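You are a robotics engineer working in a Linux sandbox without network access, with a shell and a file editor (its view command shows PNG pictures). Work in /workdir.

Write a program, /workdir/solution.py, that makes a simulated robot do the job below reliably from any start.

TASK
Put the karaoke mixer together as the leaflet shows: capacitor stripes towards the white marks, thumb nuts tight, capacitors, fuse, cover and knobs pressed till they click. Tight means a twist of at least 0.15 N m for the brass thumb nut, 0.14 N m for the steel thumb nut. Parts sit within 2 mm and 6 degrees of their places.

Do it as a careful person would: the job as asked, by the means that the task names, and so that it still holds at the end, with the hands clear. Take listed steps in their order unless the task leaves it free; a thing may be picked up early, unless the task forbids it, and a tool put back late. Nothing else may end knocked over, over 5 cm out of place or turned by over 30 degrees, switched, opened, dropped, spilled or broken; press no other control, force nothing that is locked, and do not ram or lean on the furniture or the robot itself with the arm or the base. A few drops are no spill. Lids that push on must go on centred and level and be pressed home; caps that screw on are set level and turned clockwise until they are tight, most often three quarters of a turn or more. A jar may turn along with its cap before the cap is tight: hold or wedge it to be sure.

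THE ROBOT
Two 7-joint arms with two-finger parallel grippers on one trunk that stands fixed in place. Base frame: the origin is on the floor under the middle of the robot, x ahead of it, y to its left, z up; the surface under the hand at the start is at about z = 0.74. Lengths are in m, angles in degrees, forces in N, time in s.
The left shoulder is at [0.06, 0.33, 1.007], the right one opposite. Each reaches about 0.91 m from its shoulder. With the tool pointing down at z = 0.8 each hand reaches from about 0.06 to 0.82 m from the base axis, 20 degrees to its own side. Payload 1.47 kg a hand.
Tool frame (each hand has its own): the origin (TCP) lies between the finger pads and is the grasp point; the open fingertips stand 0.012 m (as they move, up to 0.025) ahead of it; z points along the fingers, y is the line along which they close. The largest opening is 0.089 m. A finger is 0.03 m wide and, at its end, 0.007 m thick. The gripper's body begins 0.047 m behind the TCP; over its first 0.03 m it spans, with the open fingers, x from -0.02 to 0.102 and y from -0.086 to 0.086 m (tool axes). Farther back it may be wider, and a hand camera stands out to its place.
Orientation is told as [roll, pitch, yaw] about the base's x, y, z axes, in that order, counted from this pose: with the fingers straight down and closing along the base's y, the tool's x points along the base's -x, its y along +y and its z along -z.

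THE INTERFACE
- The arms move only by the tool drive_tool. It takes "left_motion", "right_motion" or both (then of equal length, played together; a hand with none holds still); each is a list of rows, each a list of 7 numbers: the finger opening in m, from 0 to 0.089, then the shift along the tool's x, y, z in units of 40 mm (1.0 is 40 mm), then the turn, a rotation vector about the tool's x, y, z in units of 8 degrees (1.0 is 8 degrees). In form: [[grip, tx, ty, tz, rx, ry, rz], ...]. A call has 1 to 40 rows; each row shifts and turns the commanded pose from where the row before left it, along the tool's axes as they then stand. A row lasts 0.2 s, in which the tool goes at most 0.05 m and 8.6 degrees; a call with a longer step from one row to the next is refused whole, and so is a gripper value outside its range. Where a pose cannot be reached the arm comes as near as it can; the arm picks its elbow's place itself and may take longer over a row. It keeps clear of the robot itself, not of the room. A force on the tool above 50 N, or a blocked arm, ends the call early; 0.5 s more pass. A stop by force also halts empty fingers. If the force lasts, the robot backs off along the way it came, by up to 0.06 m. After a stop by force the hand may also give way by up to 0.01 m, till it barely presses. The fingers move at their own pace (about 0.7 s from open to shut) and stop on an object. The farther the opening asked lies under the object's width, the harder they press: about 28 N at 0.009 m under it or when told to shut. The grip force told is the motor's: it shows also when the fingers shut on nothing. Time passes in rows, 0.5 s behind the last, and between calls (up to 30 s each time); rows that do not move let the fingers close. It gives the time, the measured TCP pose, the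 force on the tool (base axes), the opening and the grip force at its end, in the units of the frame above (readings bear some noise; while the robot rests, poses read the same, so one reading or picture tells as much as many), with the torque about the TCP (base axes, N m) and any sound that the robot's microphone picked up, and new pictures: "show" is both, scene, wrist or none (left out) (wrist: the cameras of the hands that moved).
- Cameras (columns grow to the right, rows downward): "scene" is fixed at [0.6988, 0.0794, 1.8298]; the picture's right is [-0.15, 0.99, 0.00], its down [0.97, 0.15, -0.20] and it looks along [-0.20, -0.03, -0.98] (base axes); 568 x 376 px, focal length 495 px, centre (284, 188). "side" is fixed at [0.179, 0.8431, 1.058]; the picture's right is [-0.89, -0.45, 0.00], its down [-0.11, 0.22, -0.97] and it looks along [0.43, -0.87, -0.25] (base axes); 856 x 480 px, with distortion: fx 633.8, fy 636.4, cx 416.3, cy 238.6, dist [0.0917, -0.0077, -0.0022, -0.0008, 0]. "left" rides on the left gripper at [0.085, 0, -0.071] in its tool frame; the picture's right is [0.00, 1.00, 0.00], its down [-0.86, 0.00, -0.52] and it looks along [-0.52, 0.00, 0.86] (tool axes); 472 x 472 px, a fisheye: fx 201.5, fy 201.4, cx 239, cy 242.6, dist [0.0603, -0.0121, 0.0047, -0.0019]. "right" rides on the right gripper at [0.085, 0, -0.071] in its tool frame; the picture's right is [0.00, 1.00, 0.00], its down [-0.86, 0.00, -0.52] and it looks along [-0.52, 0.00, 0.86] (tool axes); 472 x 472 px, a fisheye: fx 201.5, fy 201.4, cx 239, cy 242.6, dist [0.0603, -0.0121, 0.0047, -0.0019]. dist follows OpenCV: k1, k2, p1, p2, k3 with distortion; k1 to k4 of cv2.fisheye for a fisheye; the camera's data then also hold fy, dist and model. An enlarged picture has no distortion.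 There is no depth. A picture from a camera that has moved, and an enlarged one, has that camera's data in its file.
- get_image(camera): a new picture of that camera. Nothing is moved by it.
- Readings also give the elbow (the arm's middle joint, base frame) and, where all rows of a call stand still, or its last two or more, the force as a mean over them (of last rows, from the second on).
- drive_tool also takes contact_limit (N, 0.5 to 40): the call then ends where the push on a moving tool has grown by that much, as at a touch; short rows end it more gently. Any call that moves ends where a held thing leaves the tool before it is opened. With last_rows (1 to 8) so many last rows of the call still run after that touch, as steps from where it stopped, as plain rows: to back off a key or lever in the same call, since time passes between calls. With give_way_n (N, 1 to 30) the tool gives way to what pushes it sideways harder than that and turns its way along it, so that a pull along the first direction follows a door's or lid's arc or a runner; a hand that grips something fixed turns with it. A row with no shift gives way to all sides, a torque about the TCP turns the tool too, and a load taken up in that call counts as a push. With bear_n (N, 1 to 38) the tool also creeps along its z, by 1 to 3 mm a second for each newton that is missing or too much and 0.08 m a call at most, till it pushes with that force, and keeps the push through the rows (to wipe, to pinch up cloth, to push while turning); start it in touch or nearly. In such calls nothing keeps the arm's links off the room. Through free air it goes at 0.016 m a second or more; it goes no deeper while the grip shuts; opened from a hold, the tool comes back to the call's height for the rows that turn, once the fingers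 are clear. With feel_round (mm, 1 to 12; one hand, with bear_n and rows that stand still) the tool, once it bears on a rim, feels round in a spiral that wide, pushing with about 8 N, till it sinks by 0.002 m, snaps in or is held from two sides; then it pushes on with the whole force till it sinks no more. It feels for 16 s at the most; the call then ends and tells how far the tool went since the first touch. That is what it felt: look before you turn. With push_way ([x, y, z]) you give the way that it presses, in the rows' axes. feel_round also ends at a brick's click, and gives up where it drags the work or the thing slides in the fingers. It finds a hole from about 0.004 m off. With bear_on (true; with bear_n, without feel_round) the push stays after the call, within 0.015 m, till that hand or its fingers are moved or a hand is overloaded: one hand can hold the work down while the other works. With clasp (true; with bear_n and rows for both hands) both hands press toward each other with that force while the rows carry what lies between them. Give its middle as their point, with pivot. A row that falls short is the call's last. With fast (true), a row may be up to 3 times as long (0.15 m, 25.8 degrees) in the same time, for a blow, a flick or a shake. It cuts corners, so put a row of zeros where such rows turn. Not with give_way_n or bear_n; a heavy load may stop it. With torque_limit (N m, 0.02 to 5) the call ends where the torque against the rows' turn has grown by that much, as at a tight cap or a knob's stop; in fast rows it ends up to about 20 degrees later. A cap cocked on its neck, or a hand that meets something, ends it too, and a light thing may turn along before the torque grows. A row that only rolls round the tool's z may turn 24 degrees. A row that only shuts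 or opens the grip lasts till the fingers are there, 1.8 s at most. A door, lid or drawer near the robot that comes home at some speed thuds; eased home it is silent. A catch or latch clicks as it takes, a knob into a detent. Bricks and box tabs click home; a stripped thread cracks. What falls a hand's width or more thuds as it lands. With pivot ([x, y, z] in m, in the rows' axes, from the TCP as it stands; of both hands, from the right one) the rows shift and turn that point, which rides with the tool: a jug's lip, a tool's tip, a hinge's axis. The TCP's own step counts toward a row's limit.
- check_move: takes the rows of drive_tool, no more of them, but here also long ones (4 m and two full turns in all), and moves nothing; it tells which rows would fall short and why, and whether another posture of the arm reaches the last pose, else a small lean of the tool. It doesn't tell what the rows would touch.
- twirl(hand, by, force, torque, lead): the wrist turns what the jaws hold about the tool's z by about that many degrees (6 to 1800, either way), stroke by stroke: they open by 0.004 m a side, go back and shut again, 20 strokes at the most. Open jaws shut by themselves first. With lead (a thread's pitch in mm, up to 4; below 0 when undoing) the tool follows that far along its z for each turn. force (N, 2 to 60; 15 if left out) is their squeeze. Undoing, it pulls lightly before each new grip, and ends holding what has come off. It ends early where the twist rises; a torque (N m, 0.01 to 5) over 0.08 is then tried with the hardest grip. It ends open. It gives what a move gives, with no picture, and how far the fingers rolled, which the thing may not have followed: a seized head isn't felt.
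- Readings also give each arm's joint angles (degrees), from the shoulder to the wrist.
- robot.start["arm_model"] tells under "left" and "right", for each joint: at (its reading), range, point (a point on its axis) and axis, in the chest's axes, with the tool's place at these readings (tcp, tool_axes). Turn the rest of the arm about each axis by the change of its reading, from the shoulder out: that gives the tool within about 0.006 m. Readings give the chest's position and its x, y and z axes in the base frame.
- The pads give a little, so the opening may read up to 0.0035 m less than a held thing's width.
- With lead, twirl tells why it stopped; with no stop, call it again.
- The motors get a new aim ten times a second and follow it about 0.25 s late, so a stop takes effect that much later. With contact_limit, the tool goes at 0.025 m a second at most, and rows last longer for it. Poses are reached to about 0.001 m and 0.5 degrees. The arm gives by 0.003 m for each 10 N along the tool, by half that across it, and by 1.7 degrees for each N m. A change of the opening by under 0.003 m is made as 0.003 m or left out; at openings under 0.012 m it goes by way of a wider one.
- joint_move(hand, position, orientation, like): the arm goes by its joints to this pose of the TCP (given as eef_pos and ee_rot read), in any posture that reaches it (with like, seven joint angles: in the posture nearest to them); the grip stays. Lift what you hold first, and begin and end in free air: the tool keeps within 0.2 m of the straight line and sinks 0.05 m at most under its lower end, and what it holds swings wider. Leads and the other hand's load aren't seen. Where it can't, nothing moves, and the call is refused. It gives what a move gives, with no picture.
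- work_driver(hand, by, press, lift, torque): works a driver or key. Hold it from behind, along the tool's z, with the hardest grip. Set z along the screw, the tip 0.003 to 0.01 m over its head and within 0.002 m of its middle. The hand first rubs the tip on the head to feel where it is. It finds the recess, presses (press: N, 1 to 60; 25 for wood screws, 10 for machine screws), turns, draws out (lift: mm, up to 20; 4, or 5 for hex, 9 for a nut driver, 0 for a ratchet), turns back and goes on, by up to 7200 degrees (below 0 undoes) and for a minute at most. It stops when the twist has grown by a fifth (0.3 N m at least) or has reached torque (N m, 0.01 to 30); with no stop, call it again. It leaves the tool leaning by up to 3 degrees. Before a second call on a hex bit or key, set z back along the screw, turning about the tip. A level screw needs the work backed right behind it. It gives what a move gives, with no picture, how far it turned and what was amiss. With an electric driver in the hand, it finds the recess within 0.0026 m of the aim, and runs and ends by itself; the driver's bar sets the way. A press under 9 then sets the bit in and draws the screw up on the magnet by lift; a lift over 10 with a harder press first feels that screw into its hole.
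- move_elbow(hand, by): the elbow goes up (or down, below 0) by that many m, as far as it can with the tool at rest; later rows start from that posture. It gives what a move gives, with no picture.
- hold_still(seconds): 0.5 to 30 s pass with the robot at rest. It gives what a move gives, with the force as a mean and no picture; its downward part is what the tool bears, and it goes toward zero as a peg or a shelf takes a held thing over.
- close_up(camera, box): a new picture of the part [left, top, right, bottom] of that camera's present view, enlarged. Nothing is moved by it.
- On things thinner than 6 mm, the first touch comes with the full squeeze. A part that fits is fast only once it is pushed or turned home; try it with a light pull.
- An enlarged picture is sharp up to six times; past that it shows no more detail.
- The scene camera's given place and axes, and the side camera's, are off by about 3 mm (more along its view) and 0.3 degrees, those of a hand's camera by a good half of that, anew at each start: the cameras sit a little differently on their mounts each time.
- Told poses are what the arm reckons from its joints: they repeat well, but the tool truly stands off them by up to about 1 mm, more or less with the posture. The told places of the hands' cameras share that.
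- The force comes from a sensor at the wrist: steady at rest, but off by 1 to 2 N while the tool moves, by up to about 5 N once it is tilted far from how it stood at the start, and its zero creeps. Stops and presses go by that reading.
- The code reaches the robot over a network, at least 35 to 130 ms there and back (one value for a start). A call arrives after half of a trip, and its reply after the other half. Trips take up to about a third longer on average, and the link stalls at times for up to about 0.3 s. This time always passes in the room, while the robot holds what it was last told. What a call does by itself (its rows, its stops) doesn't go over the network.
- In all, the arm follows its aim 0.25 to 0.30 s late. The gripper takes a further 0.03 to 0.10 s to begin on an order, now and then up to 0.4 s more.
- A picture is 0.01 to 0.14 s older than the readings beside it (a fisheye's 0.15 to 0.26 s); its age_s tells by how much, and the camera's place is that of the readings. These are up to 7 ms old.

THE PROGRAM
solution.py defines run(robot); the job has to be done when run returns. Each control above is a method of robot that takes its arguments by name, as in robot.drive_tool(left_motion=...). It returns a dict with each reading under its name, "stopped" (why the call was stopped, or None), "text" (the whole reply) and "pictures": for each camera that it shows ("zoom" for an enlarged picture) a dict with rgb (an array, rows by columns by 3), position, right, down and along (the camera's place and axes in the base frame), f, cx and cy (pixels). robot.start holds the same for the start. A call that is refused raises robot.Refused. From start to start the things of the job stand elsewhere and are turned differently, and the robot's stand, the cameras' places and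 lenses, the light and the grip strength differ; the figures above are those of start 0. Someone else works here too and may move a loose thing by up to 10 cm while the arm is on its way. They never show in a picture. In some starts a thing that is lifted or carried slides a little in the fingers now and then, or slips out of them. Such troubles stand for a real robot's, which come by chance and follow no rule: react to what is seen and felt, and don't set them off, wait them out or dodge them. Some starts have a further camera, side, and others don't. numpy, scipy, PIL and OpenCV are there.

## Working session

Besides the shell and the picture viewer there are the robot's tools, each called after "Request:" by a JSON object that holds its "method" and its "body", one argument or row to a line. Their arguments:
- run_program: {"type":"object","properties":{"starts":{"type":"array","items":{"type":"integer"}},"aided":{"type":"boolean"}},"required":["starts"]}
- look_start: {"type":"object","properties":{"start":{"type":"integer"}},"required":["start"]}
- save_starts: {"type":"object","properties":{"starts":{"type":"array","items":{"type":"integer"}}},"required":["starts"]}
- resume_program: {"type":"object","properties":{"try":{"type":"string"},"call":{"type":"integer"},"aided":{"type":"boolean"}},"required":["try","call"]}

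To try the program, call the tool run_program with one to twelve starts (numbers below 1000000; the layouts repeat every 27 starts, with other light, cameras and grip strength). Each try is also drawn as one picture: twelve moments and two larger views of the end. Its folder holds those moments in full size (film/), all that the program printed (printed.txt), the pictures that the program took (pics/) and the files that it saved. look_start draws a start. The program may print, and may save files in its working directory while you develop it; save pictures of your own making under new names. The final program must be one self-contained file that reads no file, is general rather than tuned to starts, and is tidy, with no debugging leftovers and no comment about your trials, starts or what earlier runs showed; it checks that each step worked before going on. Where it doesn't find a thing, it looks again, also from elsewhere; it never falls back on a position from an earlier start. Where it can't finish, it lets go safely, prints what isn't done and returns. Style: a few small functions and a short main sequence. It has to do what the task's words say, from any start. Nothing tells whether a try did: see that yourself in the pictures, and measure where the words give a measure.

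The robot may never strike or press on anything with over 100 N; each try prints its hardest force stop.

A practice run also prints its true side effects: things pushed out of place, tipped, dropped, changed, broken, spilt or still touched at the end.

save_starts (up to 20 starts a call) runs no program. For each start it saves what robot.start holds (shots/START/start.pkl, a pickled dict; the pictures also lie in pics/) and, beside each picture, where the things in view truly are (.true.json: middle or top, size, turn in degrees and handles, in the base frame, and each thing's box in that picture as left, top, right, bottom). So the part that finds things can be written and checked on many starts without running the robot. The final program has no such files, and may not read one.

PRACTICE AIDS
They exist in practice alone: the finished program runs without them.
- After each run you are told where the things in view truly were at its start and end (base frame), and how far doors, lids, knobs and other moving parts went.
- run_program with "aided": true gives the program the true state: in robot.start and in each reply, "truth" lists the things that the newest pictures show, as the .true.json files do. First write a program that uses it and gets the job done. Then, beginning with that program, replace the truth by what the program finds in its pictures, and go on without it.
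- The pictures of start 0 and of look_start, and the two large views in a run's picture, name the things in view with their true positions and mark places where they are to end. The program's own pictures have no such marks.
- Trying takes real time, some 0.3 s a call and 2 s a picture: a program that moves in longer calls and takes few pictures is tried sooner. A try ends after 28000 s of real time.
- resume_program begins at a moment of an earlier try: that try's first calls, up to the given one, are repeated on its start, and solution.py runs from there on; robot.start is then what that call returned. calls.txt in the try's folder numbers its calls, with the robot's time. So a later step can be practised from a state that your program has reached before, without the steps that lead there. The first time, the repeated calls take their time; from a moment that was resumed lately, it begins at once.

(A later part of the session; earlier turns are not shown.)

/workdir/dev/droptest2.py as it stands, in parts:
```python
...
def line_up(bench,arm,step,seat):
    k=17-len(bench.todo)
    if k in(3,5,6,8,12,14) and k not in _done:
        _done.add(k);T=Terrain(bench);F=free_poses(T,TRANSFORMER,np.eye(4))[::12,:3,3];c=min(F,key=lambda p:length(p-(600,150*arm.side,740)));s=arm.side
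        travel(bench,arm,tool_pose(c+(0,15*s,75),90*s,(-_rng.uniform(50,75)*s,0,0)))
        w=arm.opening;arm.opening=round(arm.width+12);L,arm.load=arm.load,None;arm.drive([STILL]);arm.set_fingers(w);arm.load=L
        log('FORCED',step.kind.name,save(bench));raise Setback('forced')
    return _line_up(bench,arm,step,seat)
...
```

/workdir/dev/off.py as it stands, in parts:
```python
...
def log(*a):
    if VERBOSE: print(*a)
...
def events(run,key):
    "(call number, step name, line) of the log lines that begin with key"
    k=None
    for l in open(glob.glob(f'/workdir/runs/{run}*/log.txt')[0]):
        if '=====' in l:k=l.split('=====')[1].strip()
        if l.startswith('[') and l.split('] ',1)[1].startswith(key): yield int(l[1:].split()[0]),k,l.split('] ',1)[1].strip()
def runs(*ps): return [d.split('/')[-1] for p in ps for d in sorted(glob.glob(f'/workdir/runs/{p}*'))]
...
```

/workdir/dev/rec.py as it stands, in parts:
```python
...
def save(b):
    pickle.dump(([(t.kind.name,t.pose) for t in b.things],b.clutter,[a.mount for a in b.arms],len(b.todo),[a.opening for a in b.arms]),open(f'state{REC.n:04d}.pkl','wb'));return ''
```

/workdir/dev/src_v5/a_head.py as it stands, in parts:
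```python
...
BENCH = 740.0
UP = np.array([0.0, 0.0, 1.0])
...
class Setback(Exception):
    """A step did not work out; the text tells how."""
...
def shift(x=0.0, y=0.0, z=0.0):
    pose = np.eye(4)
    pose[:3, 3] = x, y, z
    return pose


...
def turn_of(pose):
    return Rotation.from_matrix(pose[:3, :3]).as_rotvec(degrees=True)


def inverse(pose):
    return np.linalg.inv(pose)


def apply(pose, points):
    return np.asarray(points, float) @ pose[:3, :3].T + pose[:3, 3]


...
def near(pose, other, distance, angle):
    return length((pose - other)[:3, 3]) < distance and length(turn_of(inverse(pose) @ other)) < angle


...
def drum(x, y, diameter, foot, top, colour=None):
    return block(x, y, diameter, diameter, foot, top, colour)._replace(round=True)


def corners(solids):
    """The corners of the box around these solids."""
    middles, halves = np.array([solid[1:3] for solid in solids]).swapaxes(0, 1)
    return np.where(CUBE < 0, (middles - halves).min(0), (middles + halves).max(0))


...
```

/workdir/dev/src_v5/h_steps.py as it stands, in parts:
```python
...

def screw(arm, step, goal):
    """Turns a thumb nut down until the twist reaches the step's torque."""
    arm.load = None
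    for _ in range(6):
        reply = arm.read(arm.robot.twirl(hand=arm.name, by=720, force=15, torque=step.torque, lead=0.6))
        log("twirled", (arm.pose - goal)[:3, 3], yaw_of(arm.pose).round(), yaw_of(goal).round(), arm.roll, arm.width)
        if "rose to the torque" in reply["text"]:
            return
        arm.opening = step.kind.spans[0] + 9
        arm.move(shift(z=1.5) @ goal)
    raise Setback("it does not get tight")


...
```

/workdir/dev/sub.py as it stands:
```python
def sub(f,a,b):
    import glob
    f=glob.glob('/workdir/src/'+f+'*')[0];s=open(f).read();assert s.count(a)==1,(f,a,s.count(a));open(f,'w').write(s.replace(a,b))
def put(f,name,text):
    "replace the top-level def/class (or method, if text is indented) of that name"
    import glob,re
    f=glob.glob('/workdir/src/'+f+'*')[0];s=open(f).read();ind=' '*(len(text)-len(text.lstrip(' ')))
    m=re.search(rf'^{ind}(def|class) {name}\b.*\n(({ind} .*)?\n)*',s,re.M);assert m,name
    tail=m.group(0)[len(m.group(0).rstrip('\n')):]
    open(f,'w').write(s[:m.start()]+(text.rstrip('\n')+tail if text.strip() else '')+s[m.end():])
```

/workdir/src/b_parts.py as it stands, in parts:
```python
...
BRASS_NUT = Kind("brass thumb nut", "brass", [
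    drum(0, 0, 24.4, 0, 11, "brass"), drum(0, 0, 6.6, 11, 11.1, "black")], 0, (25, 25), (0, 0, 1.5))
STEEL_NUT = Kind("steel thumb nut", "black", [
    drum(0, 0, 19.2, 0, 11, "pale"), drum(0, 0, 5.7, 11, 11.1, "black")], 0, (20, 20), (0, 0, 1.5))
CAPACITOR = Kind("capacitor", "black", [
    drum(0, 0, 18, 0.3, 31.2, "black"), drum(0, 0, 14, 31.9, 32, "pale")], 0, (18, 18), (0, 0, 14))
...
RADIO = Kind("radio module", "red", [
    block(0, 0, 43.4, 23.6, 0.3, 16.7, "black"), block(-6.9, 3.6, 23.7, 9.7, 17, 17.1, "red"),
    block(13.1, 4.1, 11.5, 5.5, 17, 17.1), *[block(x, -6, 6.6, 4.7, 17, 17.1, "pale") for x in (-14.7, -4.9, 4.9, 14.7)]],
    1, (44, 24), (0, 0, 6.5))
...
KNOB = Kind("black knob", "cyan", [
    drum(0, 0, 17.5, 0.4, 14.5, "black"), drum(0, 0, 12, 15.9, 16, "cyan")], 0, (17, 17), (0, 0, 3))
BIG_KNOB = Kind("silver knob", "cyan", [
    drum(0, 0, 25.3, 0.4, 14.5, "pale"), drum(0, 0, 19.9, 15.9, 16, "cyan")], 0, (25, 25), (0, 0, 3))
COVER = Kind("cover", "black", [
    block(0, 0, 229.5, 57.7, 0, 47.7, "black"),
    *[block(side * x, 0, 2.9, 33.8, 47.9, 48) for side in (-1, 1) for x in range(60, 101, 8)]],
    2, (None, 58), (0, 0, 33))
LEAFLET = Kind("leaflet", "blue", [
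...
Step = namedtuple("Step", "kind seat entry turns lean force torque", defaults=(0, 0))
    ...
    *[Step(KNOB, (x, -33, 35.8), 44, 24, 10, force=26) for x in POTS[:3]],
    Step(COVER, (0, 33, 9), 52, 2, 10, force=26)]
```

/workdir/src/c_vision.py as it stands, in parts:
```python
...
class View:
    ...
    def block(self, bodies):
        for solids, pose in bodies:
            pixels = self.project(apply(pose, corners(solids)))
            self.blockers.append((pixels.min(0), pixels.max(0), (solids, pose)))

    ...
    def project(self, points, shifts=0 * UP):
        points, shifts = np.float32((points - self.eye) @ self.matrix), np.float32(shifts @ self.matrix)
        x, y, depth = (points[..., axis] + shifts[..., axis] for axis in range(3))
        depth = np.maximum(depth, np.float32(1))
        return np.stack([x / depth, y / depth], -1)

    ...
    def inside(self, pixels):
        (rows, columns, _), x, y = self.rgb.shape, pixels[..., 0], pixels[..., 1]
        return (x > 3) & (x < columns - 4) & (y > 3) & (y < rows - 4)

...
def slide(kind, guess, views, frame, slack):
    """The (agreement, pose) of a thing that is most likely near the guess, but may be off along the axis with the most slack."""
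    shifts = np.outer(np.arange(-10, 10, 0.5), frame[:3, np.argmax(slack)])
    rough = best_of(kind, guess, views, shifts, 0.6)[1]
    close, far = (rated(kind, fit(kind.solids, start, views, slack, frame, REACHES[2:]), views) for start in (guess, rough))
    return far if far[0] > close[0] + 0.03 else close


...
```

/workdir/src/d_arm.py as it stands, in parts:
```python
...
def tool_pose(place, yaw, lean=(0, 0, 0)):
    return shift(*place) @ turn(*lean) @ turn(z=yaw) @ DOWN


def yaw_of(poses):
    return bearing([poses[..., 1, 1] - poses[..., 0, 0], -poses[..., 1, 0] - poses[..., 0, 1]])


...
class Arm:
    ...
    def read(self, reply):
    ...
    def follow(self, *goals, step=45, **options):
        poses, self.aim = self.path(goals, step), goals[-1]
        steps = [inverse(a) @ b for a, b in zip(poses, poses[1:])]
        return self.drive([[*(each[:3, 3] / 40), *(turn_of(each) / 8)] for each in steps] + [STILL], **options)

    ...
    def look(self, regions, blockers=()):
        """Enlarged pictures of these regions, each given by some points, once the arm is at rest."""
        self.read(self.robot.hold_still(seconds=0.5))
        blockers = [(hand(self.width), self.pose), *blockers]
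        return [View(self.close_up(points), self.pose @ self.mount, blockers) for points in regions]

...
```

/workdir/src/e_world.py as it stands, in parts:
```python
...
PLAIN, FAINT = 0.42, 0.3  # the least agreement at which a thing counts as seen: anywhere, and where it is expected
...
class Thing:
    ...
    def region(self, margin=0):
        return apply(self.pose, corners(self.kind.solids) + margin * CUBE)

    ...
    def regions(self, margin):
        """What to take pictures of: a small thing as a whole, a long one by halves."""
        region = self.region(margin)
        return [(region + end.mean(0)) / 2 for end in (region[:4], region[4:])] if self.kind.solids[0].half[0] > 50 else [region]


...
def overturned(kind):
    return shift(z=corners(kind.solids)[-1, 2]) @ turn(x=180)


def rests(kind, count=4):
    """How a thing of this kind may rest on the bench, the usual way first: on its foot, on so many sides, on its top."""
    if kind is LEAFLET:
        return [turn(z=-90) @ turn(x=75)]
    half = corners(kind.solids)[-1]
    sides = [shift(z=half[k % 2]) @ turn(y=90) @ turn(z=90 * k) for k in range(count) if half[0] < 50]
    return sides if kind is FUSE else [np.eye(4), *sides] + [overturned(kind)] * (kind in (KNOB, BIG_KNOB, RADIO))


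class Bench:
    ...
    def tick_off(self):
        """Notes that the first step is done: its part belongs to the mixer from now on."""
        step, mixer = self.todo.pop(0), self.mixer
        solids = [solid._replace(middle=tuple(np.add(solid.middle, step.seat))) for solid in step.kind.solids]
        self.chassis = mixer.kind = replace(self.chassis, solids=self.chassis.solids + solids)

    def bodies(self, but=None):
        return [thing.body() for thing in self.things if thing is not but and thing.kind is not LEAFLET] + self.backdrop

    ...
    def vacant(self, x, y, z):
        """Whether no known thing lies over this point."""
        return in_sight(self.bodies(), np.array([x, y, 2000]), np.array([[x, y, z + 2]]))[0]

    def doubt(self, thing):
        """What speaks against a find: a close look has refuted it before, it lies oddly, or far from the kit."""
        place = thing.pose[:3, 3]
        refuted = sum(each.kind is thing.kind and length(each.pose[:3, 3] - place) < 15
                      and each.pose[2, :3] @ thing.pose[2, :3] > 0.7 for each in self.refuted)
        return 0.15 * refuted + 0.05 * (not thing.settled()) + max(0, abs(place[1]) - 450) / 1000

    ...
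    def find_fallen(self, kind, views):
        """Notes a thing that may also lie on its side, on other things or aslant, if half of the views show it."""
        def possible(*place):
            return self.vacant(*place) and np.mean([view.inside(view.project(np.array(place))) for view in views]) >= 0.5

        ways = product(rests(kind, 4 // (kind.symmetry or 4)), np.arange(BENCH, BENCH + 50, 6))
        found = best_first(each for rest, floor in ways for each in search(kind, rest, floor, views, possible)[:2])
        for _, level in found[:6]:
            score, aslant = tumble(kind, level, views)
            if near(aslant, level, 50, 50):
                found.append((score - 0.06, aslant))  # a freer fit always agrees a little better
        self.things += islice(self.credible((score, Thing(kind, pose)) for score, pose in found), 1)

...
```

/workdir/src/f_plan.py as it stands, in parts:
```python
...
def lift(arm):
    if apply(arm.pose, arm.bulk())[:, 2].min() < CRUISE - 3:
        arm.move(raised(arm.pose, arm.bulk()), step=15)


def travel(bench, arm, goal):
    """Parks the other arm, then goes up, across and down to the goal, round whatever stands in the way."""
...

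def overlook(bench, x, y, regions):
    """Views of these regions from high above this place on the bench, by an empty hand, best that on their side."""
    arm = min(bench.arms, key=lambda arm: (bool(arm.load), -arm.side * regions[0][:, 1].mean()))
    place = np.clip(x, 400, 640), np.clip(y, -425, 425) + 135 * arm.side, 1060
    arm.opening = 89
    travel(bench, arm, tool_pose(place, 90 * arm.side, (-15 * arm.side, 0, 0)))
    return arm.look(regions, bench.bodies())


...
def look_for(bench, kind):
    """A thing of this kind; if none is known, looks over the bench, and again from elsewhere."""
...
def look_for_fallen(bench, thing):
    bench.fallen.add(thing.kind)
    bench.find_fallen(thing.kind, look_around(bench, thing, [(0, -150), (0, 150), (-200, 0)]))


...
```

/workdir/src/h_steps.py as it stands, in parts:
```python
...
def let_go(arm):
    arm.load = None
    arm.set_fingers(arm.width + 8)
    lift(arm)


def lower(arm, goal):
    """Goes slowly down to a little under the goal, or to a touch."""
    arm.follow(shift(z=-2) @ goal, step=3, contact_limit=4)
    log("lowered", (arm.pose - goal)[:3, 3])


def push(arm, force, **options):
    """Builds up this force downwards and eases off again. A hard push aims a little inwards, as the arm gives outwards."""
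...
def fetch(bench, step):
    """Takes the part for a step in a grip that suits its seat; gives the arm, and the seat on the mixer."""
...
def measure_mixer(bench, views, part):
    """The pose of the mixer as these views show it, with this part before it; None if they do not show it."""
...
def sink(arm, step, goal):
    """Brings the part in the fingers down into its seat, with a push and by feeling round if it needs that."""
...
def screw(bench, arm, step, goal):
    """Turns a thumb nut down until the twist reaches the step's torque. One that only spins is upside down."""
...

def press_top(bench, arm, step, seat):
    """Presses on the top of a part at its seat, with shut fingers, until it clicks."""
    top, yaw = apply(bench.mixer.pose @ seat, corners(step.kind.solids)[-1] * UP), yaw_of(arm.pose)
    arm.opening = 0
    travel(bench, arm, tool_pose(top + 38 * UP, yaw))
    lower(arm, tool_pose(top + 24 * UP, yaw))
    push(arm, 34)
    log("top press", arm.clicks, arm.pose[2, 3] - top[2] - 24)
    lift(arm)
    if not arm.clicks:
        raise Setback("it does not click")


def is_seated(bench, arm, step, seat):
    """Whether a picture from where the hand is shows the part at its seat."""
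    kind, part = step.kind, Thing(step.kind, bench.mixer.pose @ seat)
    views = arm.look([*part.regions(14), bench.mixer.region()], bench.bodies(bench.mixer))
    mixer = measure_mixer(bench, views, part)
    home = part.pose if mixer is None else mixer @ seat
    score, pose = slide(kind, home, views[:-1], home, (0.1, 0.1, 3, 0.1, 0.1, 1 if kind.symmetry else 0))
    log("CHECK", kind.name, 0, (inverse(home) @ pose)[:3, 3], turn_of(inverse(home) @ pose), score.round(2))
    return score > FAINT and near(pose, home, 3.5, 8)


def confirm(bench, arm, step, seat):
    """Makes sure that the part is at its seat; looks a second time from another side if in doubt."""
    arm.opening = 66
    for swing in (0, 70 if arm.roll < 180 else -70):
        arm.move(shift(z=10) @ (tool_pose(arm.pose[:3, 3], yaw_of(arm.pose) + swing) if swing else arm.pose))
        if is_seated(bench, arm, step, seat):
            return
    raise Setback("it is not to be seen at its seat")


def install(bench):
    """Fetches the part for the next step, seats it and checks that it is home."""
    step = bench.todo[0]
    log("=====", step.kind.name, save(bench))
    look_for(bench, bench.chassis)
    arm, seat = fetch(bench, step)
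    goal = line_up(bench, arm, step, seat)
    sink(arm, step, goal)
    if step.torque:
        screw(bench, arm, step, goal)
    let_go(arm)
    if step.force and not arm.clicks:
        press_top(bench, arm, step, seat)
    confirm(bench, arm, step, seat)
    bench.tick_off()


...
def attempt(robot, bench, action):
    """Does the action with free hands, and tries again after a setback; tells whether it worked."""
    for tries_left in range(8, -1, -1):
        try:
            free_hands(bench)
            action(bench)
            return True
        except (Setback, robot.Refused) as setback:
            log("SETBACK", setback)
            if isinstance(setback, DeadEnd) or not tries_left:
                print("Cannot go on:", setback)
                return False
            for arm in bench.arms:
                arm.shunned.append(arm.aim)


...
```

```bash
cd /workdir && cat > /tmp/e7.py <<'E'
exec(open('/workdir/dev/sub.py').read())
sub('b_','''    block(0, 0, 229.5, 57.7, 0, 47.7, "black"),
    *[block(side * x, 0, 2.9, 33.8, 47.9, 48) for side in (-1, 1) for x in range(60, 101, 8)]],
    2, (None, 58), (0, 0, 33))''','''    block(0, 0, 229.5, 57.7, 0, 49.4, "black"),
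    *[block(side * x, 0, 2.8, 33.8, 49.6, 49.7) for side in (-1, 1) for x in range(60, 101, 8)]],
    2, (None, 58), (0, 0, 33.5))''')
sub('b_','Step(COVER, (0, 33, 9), 52,','Step(COVER, (0, 33, 7.3), 51,')
sub('b_','''    drum(0, 0, 24.4, 0, 11, "brass"), drum(0, 0, 6.6, 11, 11.1, "black")], 0, (25, 25), (0, 0, 1.5))''','''    drum(0, 0, 24.4, 0, 11, "brass"), *[drum(0, 0, 6.6, z, z + 0.1, "black") for z in (11, -0.1)]],
    0, (25, 25), (0, 0, 1.5))''')
sub('b_','''    drum(0, 0, 19.2, 0, 11, "pale"), drum(0, 0, 5.7, 11, 11.1, "black")], 0, (20, 20), (0, 0, 1.5))''','''    drum(0, 0, 19.2, 0, 11, "pale"), *[drum(0, 0, 5.7, z, z + 0.1, "black") for z in (11, -0.1)]],
    0, (20, 20), (0, 0, 1.5), sure=0.56)''')
sub('e_','(kind in (KNOB, BIG_KNOB, RADIO))','(kind in (CAPACITOR, KNOB, BIG_KNOB, RADIO))')
sub('e_','''        """Notes a thing that may also lie on its side, on other things or aslant, if half of the views show it."""
        def possible(*place):
            return self.vacant(*place) and np.mean([view.inside(view.project(np.array(place))) for view in views]) >= 0.5
''','''        """Notes a thing that may also lie on its side, on other things or aslant, if half of the views show it."""
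        def possible(x, y, z):
            borne = z < BENCH + 8 or not self.vacant(x, y, z - 9 - max(kind.solids[0].half) / 5)
            return borne and self.vacant(x, y, z) and np.mean([view.inside(view.project((x, y, z))) for view in views]) >= 0.5
''')
put('f_','overlook','''def overlook(bench, x, y, regions, but=None):
    """Views of these regions from high above this place on the bench, by an empty hand, best that on their side."""
    arm = min(bench.arms, key=lambda arm: (bool(arm.load), -arm.side * regions[0][:, 1].mean()))
    place = np.clip(x, 400, 640), np.clip(y, -425, 425) + 135 * arm.side, 1060
    arm.opening = 89
    travel(bench, arm, tool_pose(place, 90 * arm.side, (-15 * arm.side, 0, 0)))
    return arm.look(regions, bench.bodies(but))
''')
put('h_','screw','''def screw(arm, step, goal):
    """Turns a thumb nut down; tells whether the twist has reached the step's torque."""
    arm.load = None
    for _ in range(6):
        reply = arm.read(arm.robot.twirl(hand=arm.name, by=720, force=15, torque=step.torque, lead=0.6))
        log("twirled", (arm.pose - goal)[:3, 3], yaw_of(arm.pose).round(), yaw_of(goal).round(), arm.roll, arm.width)
        if "rose to the torque" in reply["text"]:
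            return True
        arm.opening = step.kind.spans[0] + 9
        arm.follow(shift(z=1.5) @ goal)
    return False
''')
put('h_','press_top','''def press_top(bench, arm, step):
    """Presses on the top of a part at its seat, with shut fingers; tells whether it has clicked."""
    top, yaw = apply(bench.mixer.pose, step.seat + corners(step.kind.solids)[-1] * UP), yaw_of(arm.pose)
    arm.opening = 0
    travel(bench, arm, tool_pose(top + 38 * UP, yaw))
    lower(arm, tool_pose(top + 24 * UP, yaw))
    push(arm, 34)
    log("top press", arm.clicks, arm.pose[2, 3] - top[2] - 24)
    lift(arm)
    return arm.clicks > 0
''')
put('h_','is_seated','''def is_seated(bench, step, seat, look):
    """Whether the views that this look gives of some regions show the part at its seat."""
    kind, part = step.kind, Thing(step.kind, bench.mixer.pose @ seat)
    views = look([*part.regions(14), bench.mixer.region()])
    mixer = measure_mixer(bench, views, part)
    home = part.pose if mixer is None else mixer @ seat
    score, pose = slide(kind, home, views[:-1], home, (0.1, 0.1, 3, 0.1, 0.1, 1 if kind.symmetry else 0))
    log("CHECK", kind.name, 0, (inverse(home) @ pose)[:3, 3], turn_of(inverse(home) @ pose), score.round(2))
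    return score > FAINT and near(pose, home, 3.5, 8)
''')
put('h_','confirm','''def confirm(bench, arm, step, seat):
    """Makes sure that the part is at its seat; looks a second time from high above if in doubt."""
    arm.opening = 66
    arm.follow(shift(z=10) @ arm.pose)
    part = Thing(step.kind, bench.mixer.pose @ seat)
    looks = (lambda regions: arm.look(regions, bench.bodies(bench.mixer)),
             lambda regions: overlook(bench, *part.pose[:2, 3] - (120, 0), regions, bench.mixer))
    if not any(is_seated(bench, step, seat, look) for look in looks):
        look_for_fallen(bench, part)
        raise Setback("it is not to be seen at its seat")


def reject(bench, kind, pose):
    """Notes a part that has to come out again. One that has fallen before and has like ends may be upside down."""
    wrong_way = kind in bench.fallen & {CAPACITOR, BRASS_NUT, STEEL_NUT}
    bench.things.append(Thing(kind, pose @ overturned(kind) if wrong_way else pose))
    bench.fallen.add(kind)
''')
put('h_','install','''def install(bench):
    """Fetches the part for the next step, seats and fastens it, and checks that it is home."""
    step = bench.todo[0]
    log("=====", step.kind.name, save(bench))
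    look_for(bench, bench.chassis)
    arm, seat = fetch(bench, step)
    goal = line_up(bench, arm, step, seat)
    sink(arm, step, goal)
    loose = step.torque and not screw(arm, step, goal)
    let_go(arm)
    if loose or step.force and not (arm.clicks or press_top(bench, arm, step)):
        reject(bench, step.kind, bench.mixer.pose @ seat)
        raise Setback("it does not get tight" if loose else "it does not click")
    confirm(bench, arm, step, seat)
    bench.tick_off()
''')
sub('h_','range(8, -1, -1)','range(11, -1, -1)')
E
python3 /tmp/e7.py; cat > /tmp/h1.py <<'E'
import os;os.environ['OMP_NUM_THREADS']=os.environ['OPENBLAS_NUM_THREADS']='1'
exec(open('/workdir/dev/off.py').read())
np.set_printoptions(legacy='1.25',precision=1)
for run in runs('023','025','027','028'):
    L=[e for e in events(run,'in hand') if e[1] in('tone board','face plate','cover')];W=list(events(run,'lowered'))
    for n,k,l in L:
        z=float(re.findall(r'\[(.*?)\]',l)[0].split()[2]);low=[x for x in W if x[0]>n][:1]
        if abs(z)>1.2 or float(l.split()[-2])<.6 and k!='cover':print(run[:3],run[-3:],n,k,l[9:],low and low[0][2])
E
python3 /tmp/h1.py | sed 's/  */ /g'
```

```text
027 111 735 face plate [0.1 0. 3.6] [0. 0.1 0.2] 0.82 58.1 lowered [-0.2 0.2 2. ]
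027 111 1025 cover [-0.4 0.1 1.6] [-0.1 -0.7 -0. ] 0.51 58.1 lowered [ 0.8 -0.2 24.2]
027 111 1253 cover [-0.9 0.6 2. ] [ 0.2 -1.2 -0.3] 0.65 58.1 lowered [-0.3 -0.9 20.6]
028 112 512 tone board [ 0.7 -0. 1.9] [ 0.3 -1.4 -0.3] 0.54 16.0 lowered [-0.3 -0.3 2.6]
028 112 545 tone board [ 0.1 -0.1 2.8] [ 0.5 -1.7 -0.1] 0.54 16.0 lowered [ 0.9 -0.2 2.5]
```

```bash
cd /workdir && wc -l src/*.py && cat dev/build.sh dev/final.sh dev/sum.sh && cat src/a_head.py src/b_parts.py
```

```text
  168 src/a_head.py
   92 src/b_parts.py
  297 src/c_vision.py
  173 src/d_arm.py
  187 src/e_world.py
  102 src/f_plan.py
  151 src/g_grasp.py
  296 src/h_steps.py
 1466 total
cd /workdir; cat src/*.py dev/rec.py > solution.py
cat >> solution.py <<'X'
_run=run
def run(robot):
    try: _run(Rec(robot))
    except Exception:
        import traceback;traceback.print_exc(file=sys.stdout)
X
[ -n "$1" ] && cat $1 >> solution.py; python3 -m py_compile solution.py
cd /workdir; cat src/*.py | grep -v '^ *log(' > solution.py; python3 -m py_compile solution.py && grep -n 'REC\|log(\|save(' solution.py | grep -v 'np.log'; wc -l solution.py
for d in /workdir/runs/$1*; do echo "## ${d##*start}"; grep -h "SETBACK\|END\|top press\|missing \['\|Error\|Cannot\|thud\|crack\|pull\|force\b" $d/log.txt | cut -c1-110; done
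"""Puts the karaoke mixer together.

Every part is described by a few blocks and drums. The hand cameras find the parts by matching
the edges and colours of these shapes, on the bench, in the fingers and on the chassis.
Lengths are in mm, angles in degrees, and poses are 4 x 4 matrices in the base frame.
"""
from collections import defaultdict, namedtuple
from copy import copy
from dataclasses import dataclass, replace
from functools import cache
from itertools import islice, product

import cv2
import numpy as np
from scipy.ndimage import correlate1d
from scipy.spatial import Delaunay
from scipy.spatial.transform import Rotation

BENCH = 740.0
UP = np.array([0.0, 0.0, 1.0])
CUBE = np.array([(x, y, z) for x in (-1, 1) for y in (-1, 1) for z in (-1, 1)], float)


class Setback(Exception):
    """A step did not work out; the text tells how."""


class DeadEnd(Setback):
    """A setback that another try will not mend."""


# ---------------------------------------------------------------- poses and shapes

def shift(x=0.0, y=0.0, z=0.0):
    pose = np.eye(4)
    pose[:3, 3] = x, y, z
    return pose


def turn(x=0.0, y=0.0, z=0.0):
    pose = np.eye(4)
    pose[:3, :3] = cv2.Rodrigues(np.radians([x, y, z]))[0]
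    return pose


def turn_of(pose):
    return Rotation.from_matrix(pose[:3, :3]).as_rotvec(degrees=True)


def inverse(pose):
    return np.linalg.inv(pose)


def apply(pose, points):
    return np.asarray(points, float) @ pose[:3, :3].T + pose[:3, 3]


def nudge(by):
    """A shift by by[:3] with a turn by by[3:]."""
    return shift(*by[:3]) @ turn(*by[3:])


def length(vectors):
    return np.linalg.norm(vectors, axis=-1)


def bearing(vector):
    return np.degrees(np.arctan2(vector[1], vector[0]))


def wrapped(angle):
    return (angle + 180) % 360 - 180


def near(pose, other, distance, angle):
    return length((pose - other)[:3, 3]) < distance and length(turn_of(inverse(pose) @ other)) < angle


Solid = namedtuple("Solid", "round middle half colour")


def block(x, y, width, depth, foot, top, colour=None):
    return Solid(False, (x, y, (foot + top) / 2), (width / 2, depth / 2, (top - foot) / 2), colour)


def drum(x, y, diameter, foot, top, colour=None):
    return block(x, y, diameter, diameter, foot, top, colour)._replace(round=True)


def corners(solids):
    """The corners of the box around these solids."""
    middles, halves = np.array([solid[1:3] for solid in solids]).swapaxes(0, 1)
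    return np.where(CUBE < 0, (middles - halves).min(0), (middles + halves).max(0))


def grid(reach, step):
    """Level shifts that fill a disc."""
    line = np.arange(-int(reach / step), int(reach / step) + 1) * step
    shifts = np.stack(np.meshgrid(line, line, [0.0]), -1).reshape(-1, 3)
    return shifts[length(shifts) < 1.1 * reach]


def lattice(count, step):
    """Shifts that fill a cube, so many steps to each side."""
    return step * np.array(list(product(range(-count, count + 1), repeat=3)))


def line(solid, place, axis, spacing):
    count = int(2 * solid.half[axis] / spacing)
    ways = np.tile(np.eye(3)[axis], (count, 1))
    return np.hstack([solid.middle + (place + ways * np.linspace(-1, 1, count + 2)[1:-1, None]) * solid.half, ways])


@cache
def rims(solid, spacing):
    """Rows of a point and a direction along the edges of a solid."""
    levels = (1, -1) if solid.half[2] > 0.3 else (1,)
    if solid.round:
        angle = np.linspace(0, 2 * np.pi, max(12, int(6.3 * solid.half[0] / spacing)), endpoint=False)
        cos, sin = np.cos(angle), np.sin(angle)
        return np.vstack([np.c_[solid.middle + np.c_[cos, sin, 0 * cos + z] * solid.half, -sin, cos, 0 * cos] for z in levels])
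    lines = [((x, y, 0), 2) for x in (-1, 1) for y in (-1, 1)]
    lines += [each for side in (-1, 1) for z in levels for each in (((0, side, z), 0), ((side, 0, z), 1))]
    return np.vstack([line(solid, place, axis, spacing) for place, axis in lines])


def faces(solid, spacing):
    """Points on the faces of a block."""
    cube = np.stack(np.meshgrid(*[np.linspace(-1, 1, 2 + int(1.8 * half / spacing)) for half in solid.half]), -1)
    return solid.middle + cube[abs(cube).max(-1) == 1] * solid.half


def outline(solids, eye, spacing):
    """The edge points that a body turns to the eye, and the edges' directions."""
    edges = [rims(solid, spacing) for solid in solids]
    for solid in solids:
        away = (eye - solid.middle)[:2]
        if solid.round and solid.half[2] > spacing and length(away) > 1.5 * solid.half[0]:
            sides = np.radians(bearing(away)) + np.arccos(solid.half[0] / length(away)) * np.array([-1, 1])
            edges += [line(solid, (np.cos(side), np.sin(side), 0), 2, spacing) for side in sides]
    edges = np.vstack(edges)
    edges = edges[entries(solids, eye, edges[:, :3], -0.1).min(0) > 0.997]
    return edges[:, :3], edges[:, 3:]


def entries(solids, eye, points, grow=0.0):
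    """How far along each ray from the eye to a point (0 to 1) it enters each solid; inf if never."""
    start = np.float32(eye - [solid.middle for solid in solids]).T[..., None]
    half = np.maximum(np.float32([solid.half for solid in solids]) + grow, 1e-3).T[..., None]
    ray = np.float32(points - eye + 1e-6).T.copy()[:, None]
    middle, spread = -start / ray, half / abs(ray)
    enter, leave = (middle - spread).max(0), (middle + spread).min(0)
    drums = np.array([solid.round for solid in solids])
    (x, y, _), square = start[:, drums], ray[0] ** 2 + ray[1] ** 2
    nearest = -(ray[0] * x + ray[1] * y) / square
    chord = half[0, drums] ** 2 * square - (ray[0] * y - ray[1] * x) ** 2
    chord = np.sign(chord) * np.sqrt(abs(chord)) / square
    enter[drums], leave[drums] = np.maximum(enter[drums], nearest - chord), np.minimum(leave[drums], nearest + chord)
    return np.where((enter <= leave) & (enter > 0), enter, np.inf)


def in_sight(bodies, eye, points):
    """Which points no body (solids, pose) hides from the eye."""
    clear = np.ones(len(points), bool)
    for solids, pose in bodies:
        back = inverse(pose)
        clear &= entries(solids, apply(back, eye), apply(back, points), 1.0).min(0) > 0.997
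    return clear


# ---------------------------------------------------------------- the kit

@dataclass(eq=False)
class Kind:
    name: str
    mark: str                    # the colour that gives it away
    solids: list
    symmetry: int                # how many turns about z look alike; 0 for all
    spans: tuple = (None, None)  # width between the fingers when they close along x, along y
    grip: tuple = (0, 0, 0)      # where the fingertips go
    sure: float = 0.48           # the least agreement with a picture from close by


POTS = (-20, 8, 36, 69)
CHASSIS = Kind("chassis", "green", [
    block(0, 0, 233.6, 127.6, 4.5, 6.7, "pale"), block(30, 33, 151, 42.8, 8.7, 10.4, "green"),
    block(82, 33, 18.2, 21.3, 10.4, 10.6, "pale"), block(41, 33, 10, 22.8, 10.5, 20.6, "black"),
    drum(-81, 33, 6, 7, 46.2), drum(-81, 33, 4, 47.5, 47.6),
    *[block(x, 16, 12.2, 7, 10.4, 10.6, "pale") for x in (-26, 8)],
    *[drum(x, 33, 23.9, 10.5, 17.8) for x in (-26, 8)],
    *[block(x, -33, 6, 35.9, 7, 15.9, "black") for x in (-70, 0, 70)],
    *[drum(x, -33, 9, 7, 15.9) for x in (-101, 101)], *[drum(x, -33, 4.9, 16, 44.4) for x in (-101, 101)],
    *[block(82 + x, 33, 2.5, 26.4, 10.5, 15.5, "pale") for x in (-14.7, 14.7)],
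    *[block(82, 33 + y, 20.4, 2.5, 10.5, 15.5, "pale") for y in (-18.7, 18.7)],
    *[block(x, 33, 2.5, 40, 7, 18) for x in (-110.5, 110.5)],
    *[block(x, 33 + y, 14, 2.5, 7, 18) for x in (-47, 59) for y in (-24.5, 24.5)]], 1, (6, None), (0, -33, 8))
TRANSFORMER = Kind("transformer", "orange", [
    drum(0, 0, 46.5, 2.5, 21.8, "orange"), drum(0, 0, 48.4, 7, 17.2), drum(0, 0, 7.3, 0, 21.9)],
    0, (48, 48), (0, 0, 12))
DISC = Kind("clamp disc", "black", [
    drum(0, 0, 35.3, 0, 2, "pale"), drum(0, 0, 17.7, 2, 7, "pale"), drum(0, 0, 7, 7, 7.1, "black")],
    0, (18, 18), (0, 0, 0.3), sure=0.66)
BRASS_NUT = Kind("brass thumb nut", "brass", [
    drum(0, 0, 24.4, 0, 11, "brass"), *[drum(0, 0, 6.6, z, z + 0.1, "black") for z in (11, -0.1)]],
    0, (25, 25), (0, 0, 1.5))
STEEL_NUT = Kind("steel thumb nut", "black", [
    drum(0, 0, 19.2, 0, 11, "pale"), *[drum(0, 0, 5.7, z, z + 0.1, "black") for z in (11, -0.1)]],
    0, (20, 20), (0, 0, 1.5), sure=0.56)
CAPACITOR = Kind("capacitor", "black", [
    drum(0, 0, 18, 0.3, 31.2, "black"), drum(0, 0, 14, 31.9, 32, "pale")], 0, (18, 18), (0, 0, 14))
FUSE = Kind("fuse", "red", [
    block(0, 0, 5.5, 18.8, 7, 20, "red"), *[block(0, y, 0.8, 5.2, 0, 7, "pale") for y in (-4.6, 4.6)]],
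    2, (5.6, 19), (0, 0, 9))
HEAT_SINK = Kind("heat sink", "black", [
    block(0, 0, 25.9, 33.9, 0.3, 3, "black"), *[block(0, y, 25.8, 1.8, 3, 36, "black") for y in np.linspace(-16, 16, 7)]],
    2, (26, 34), (0, 0, 14))
BOARD = Kind("tone board", "tan", [
    block(0, 0, 213.9, 42, 1.5, 2, "tan"), *[drum(x, 0, 6, 0, 2.1) for x in (-101, 101)],
    *[block(x, 0, 15.6, 15.7, 2.2, 13, "green") for x in POTS], *[drum(x, 0, 6, 13, 27.7) for x in POTS],
    *[block(-62, y, 31.5, 2.6, 2, 6.6, "black") for y in (-13.8, 13.8)],
    *[block(-62 + x, 0, 2.6, 17.5, 2, 6.6, "black") for x in (-23.8, 23.8)]], 1, (None, 16), (8, 0, 3))
RADIO = Kind("radio module", "red", [
    block(0, 0, 43.4, 23.6, 0.3, 16.7, "black"), block(-6.9, 3.6, 23.7, 9.7, 17, 17.1, "red"),
    block(13.1, 4.1, 11.5, 5.5, 17, 17.1), *[block(x, -6, 6.6, 4.7, 17, 17.1, "pale") for x in (-14.7, -4.9, 4.9, 14.7)]],
    1, (44, 24), (0, 0, 6.5))
FACE_PLATE = Kind("face plate", "blue", [
    block(0, 0, 229.6, 57.5, 0, 26.8, "blue"), block(-62, 0, 47, 27, 26.9, 27, "other"),
    *[drum(x, 0, 8.9, 26.9, 27) for x in POTS], *[drum(x, 0, 5.7, 26.9, 27) for x in (-101, 101)]],
    1, (None, 58), (0, 0, 12))
KNOB = Kind("black knob", "cyan", [
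    drum(0, 0, 17.5, 0.4, 14.5, "black"), drum(0, 0, 12, 15.9, 16, "cyan")], 0, (17, 17), (0, 0, 3))
BIG_KNOB = Kind("silver knob", "cyan", [
    drum(0, 0, 25.3, 0.4, 14.5, "pale"), drum(0, 0, 19.9, 15.9, 16, "cyan")], 0, (25, 25), (0, 0, 3))
COVER = Kind("cover", "black", [
    block(0, 0, 229.5, 57.7, 0, 49.4, "black"),
    *[block(side * x, 0, 2.8, 33.8, 49.6, 49.7) for side in (-1, 1) for x in range(60, 101, 8)]],
    2, (None, 58), (0, 0, 33.5))
LEAFLET = Kind("leaflet", "blue", [
    block(0, 50.5, 420, 95, -0.1, 0, "pale"), block(120, 28, 124, 32, 0.3, 0.4, "blue"),
    block(120, 67, 124, 32, 0.3, 0.4, "black"), block(-40, 52.5, 160, 91, 0.1, 0.2),
    block(-160, 52.5, 80, 91, 0.1, 0.2)], 1)

SHEET = [block(0, y, 420, 8, -90, 0) for y in range(4, 316, 8)]  # the whole leaflet with its prop
WALL = [block(0, 325, 2400, 400, 0, 900)]

Step = namedtuple("Step", "kind seat entry turns lean force torque", defaults=(0, 0))
STEPS = [  # seat on the chassis, height at which the part may first touch, turns that fit, most lean of the hand
    Step(TRANSFORMER, (-81, 33, 7), 48, 24, 17),
    Step(DISC, (-81, 33, 31), 48, 24, 17),
    Step(BRASS_NUT, (-81, 33, 38), 48, 24, 0.5, torque=0.22),
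    *[Step(CAPACITOR, (x, 33, 10.6), 19, 1, 10, force=26) for x in (-26, 8)],
    Step(FUSE, (41, 33, 13.6), 21, 2, 37, force=26),
    Step(HEAT_SINK, (82, 33, 10.6), 16, 2, 17),
    Step(BOARD, (0, -33, 16), 45, 1, 10),
    Step(RADIO, (-62, -33, 18), 23, 1, 17),
    Step(FACE_PLATE, (0, -33, 7), 45, 1, 10),
    *[Step(STEEL_NUT, (x, -33, 34), 45, 24, 0.5, torque=0.21) for x in (-101, 101)],
    Step(BIG_KNOB, (POTS[3], -33, 35.8), 44, 24, 10, force=26),
    *[Step(KNOB, (x, -33, 35.8), 44, 24, 10, force=26) for x in POTS[:3]],
    Step(COVER, (0, 33, 7.3), 51, 2, 10, force=26)]
```

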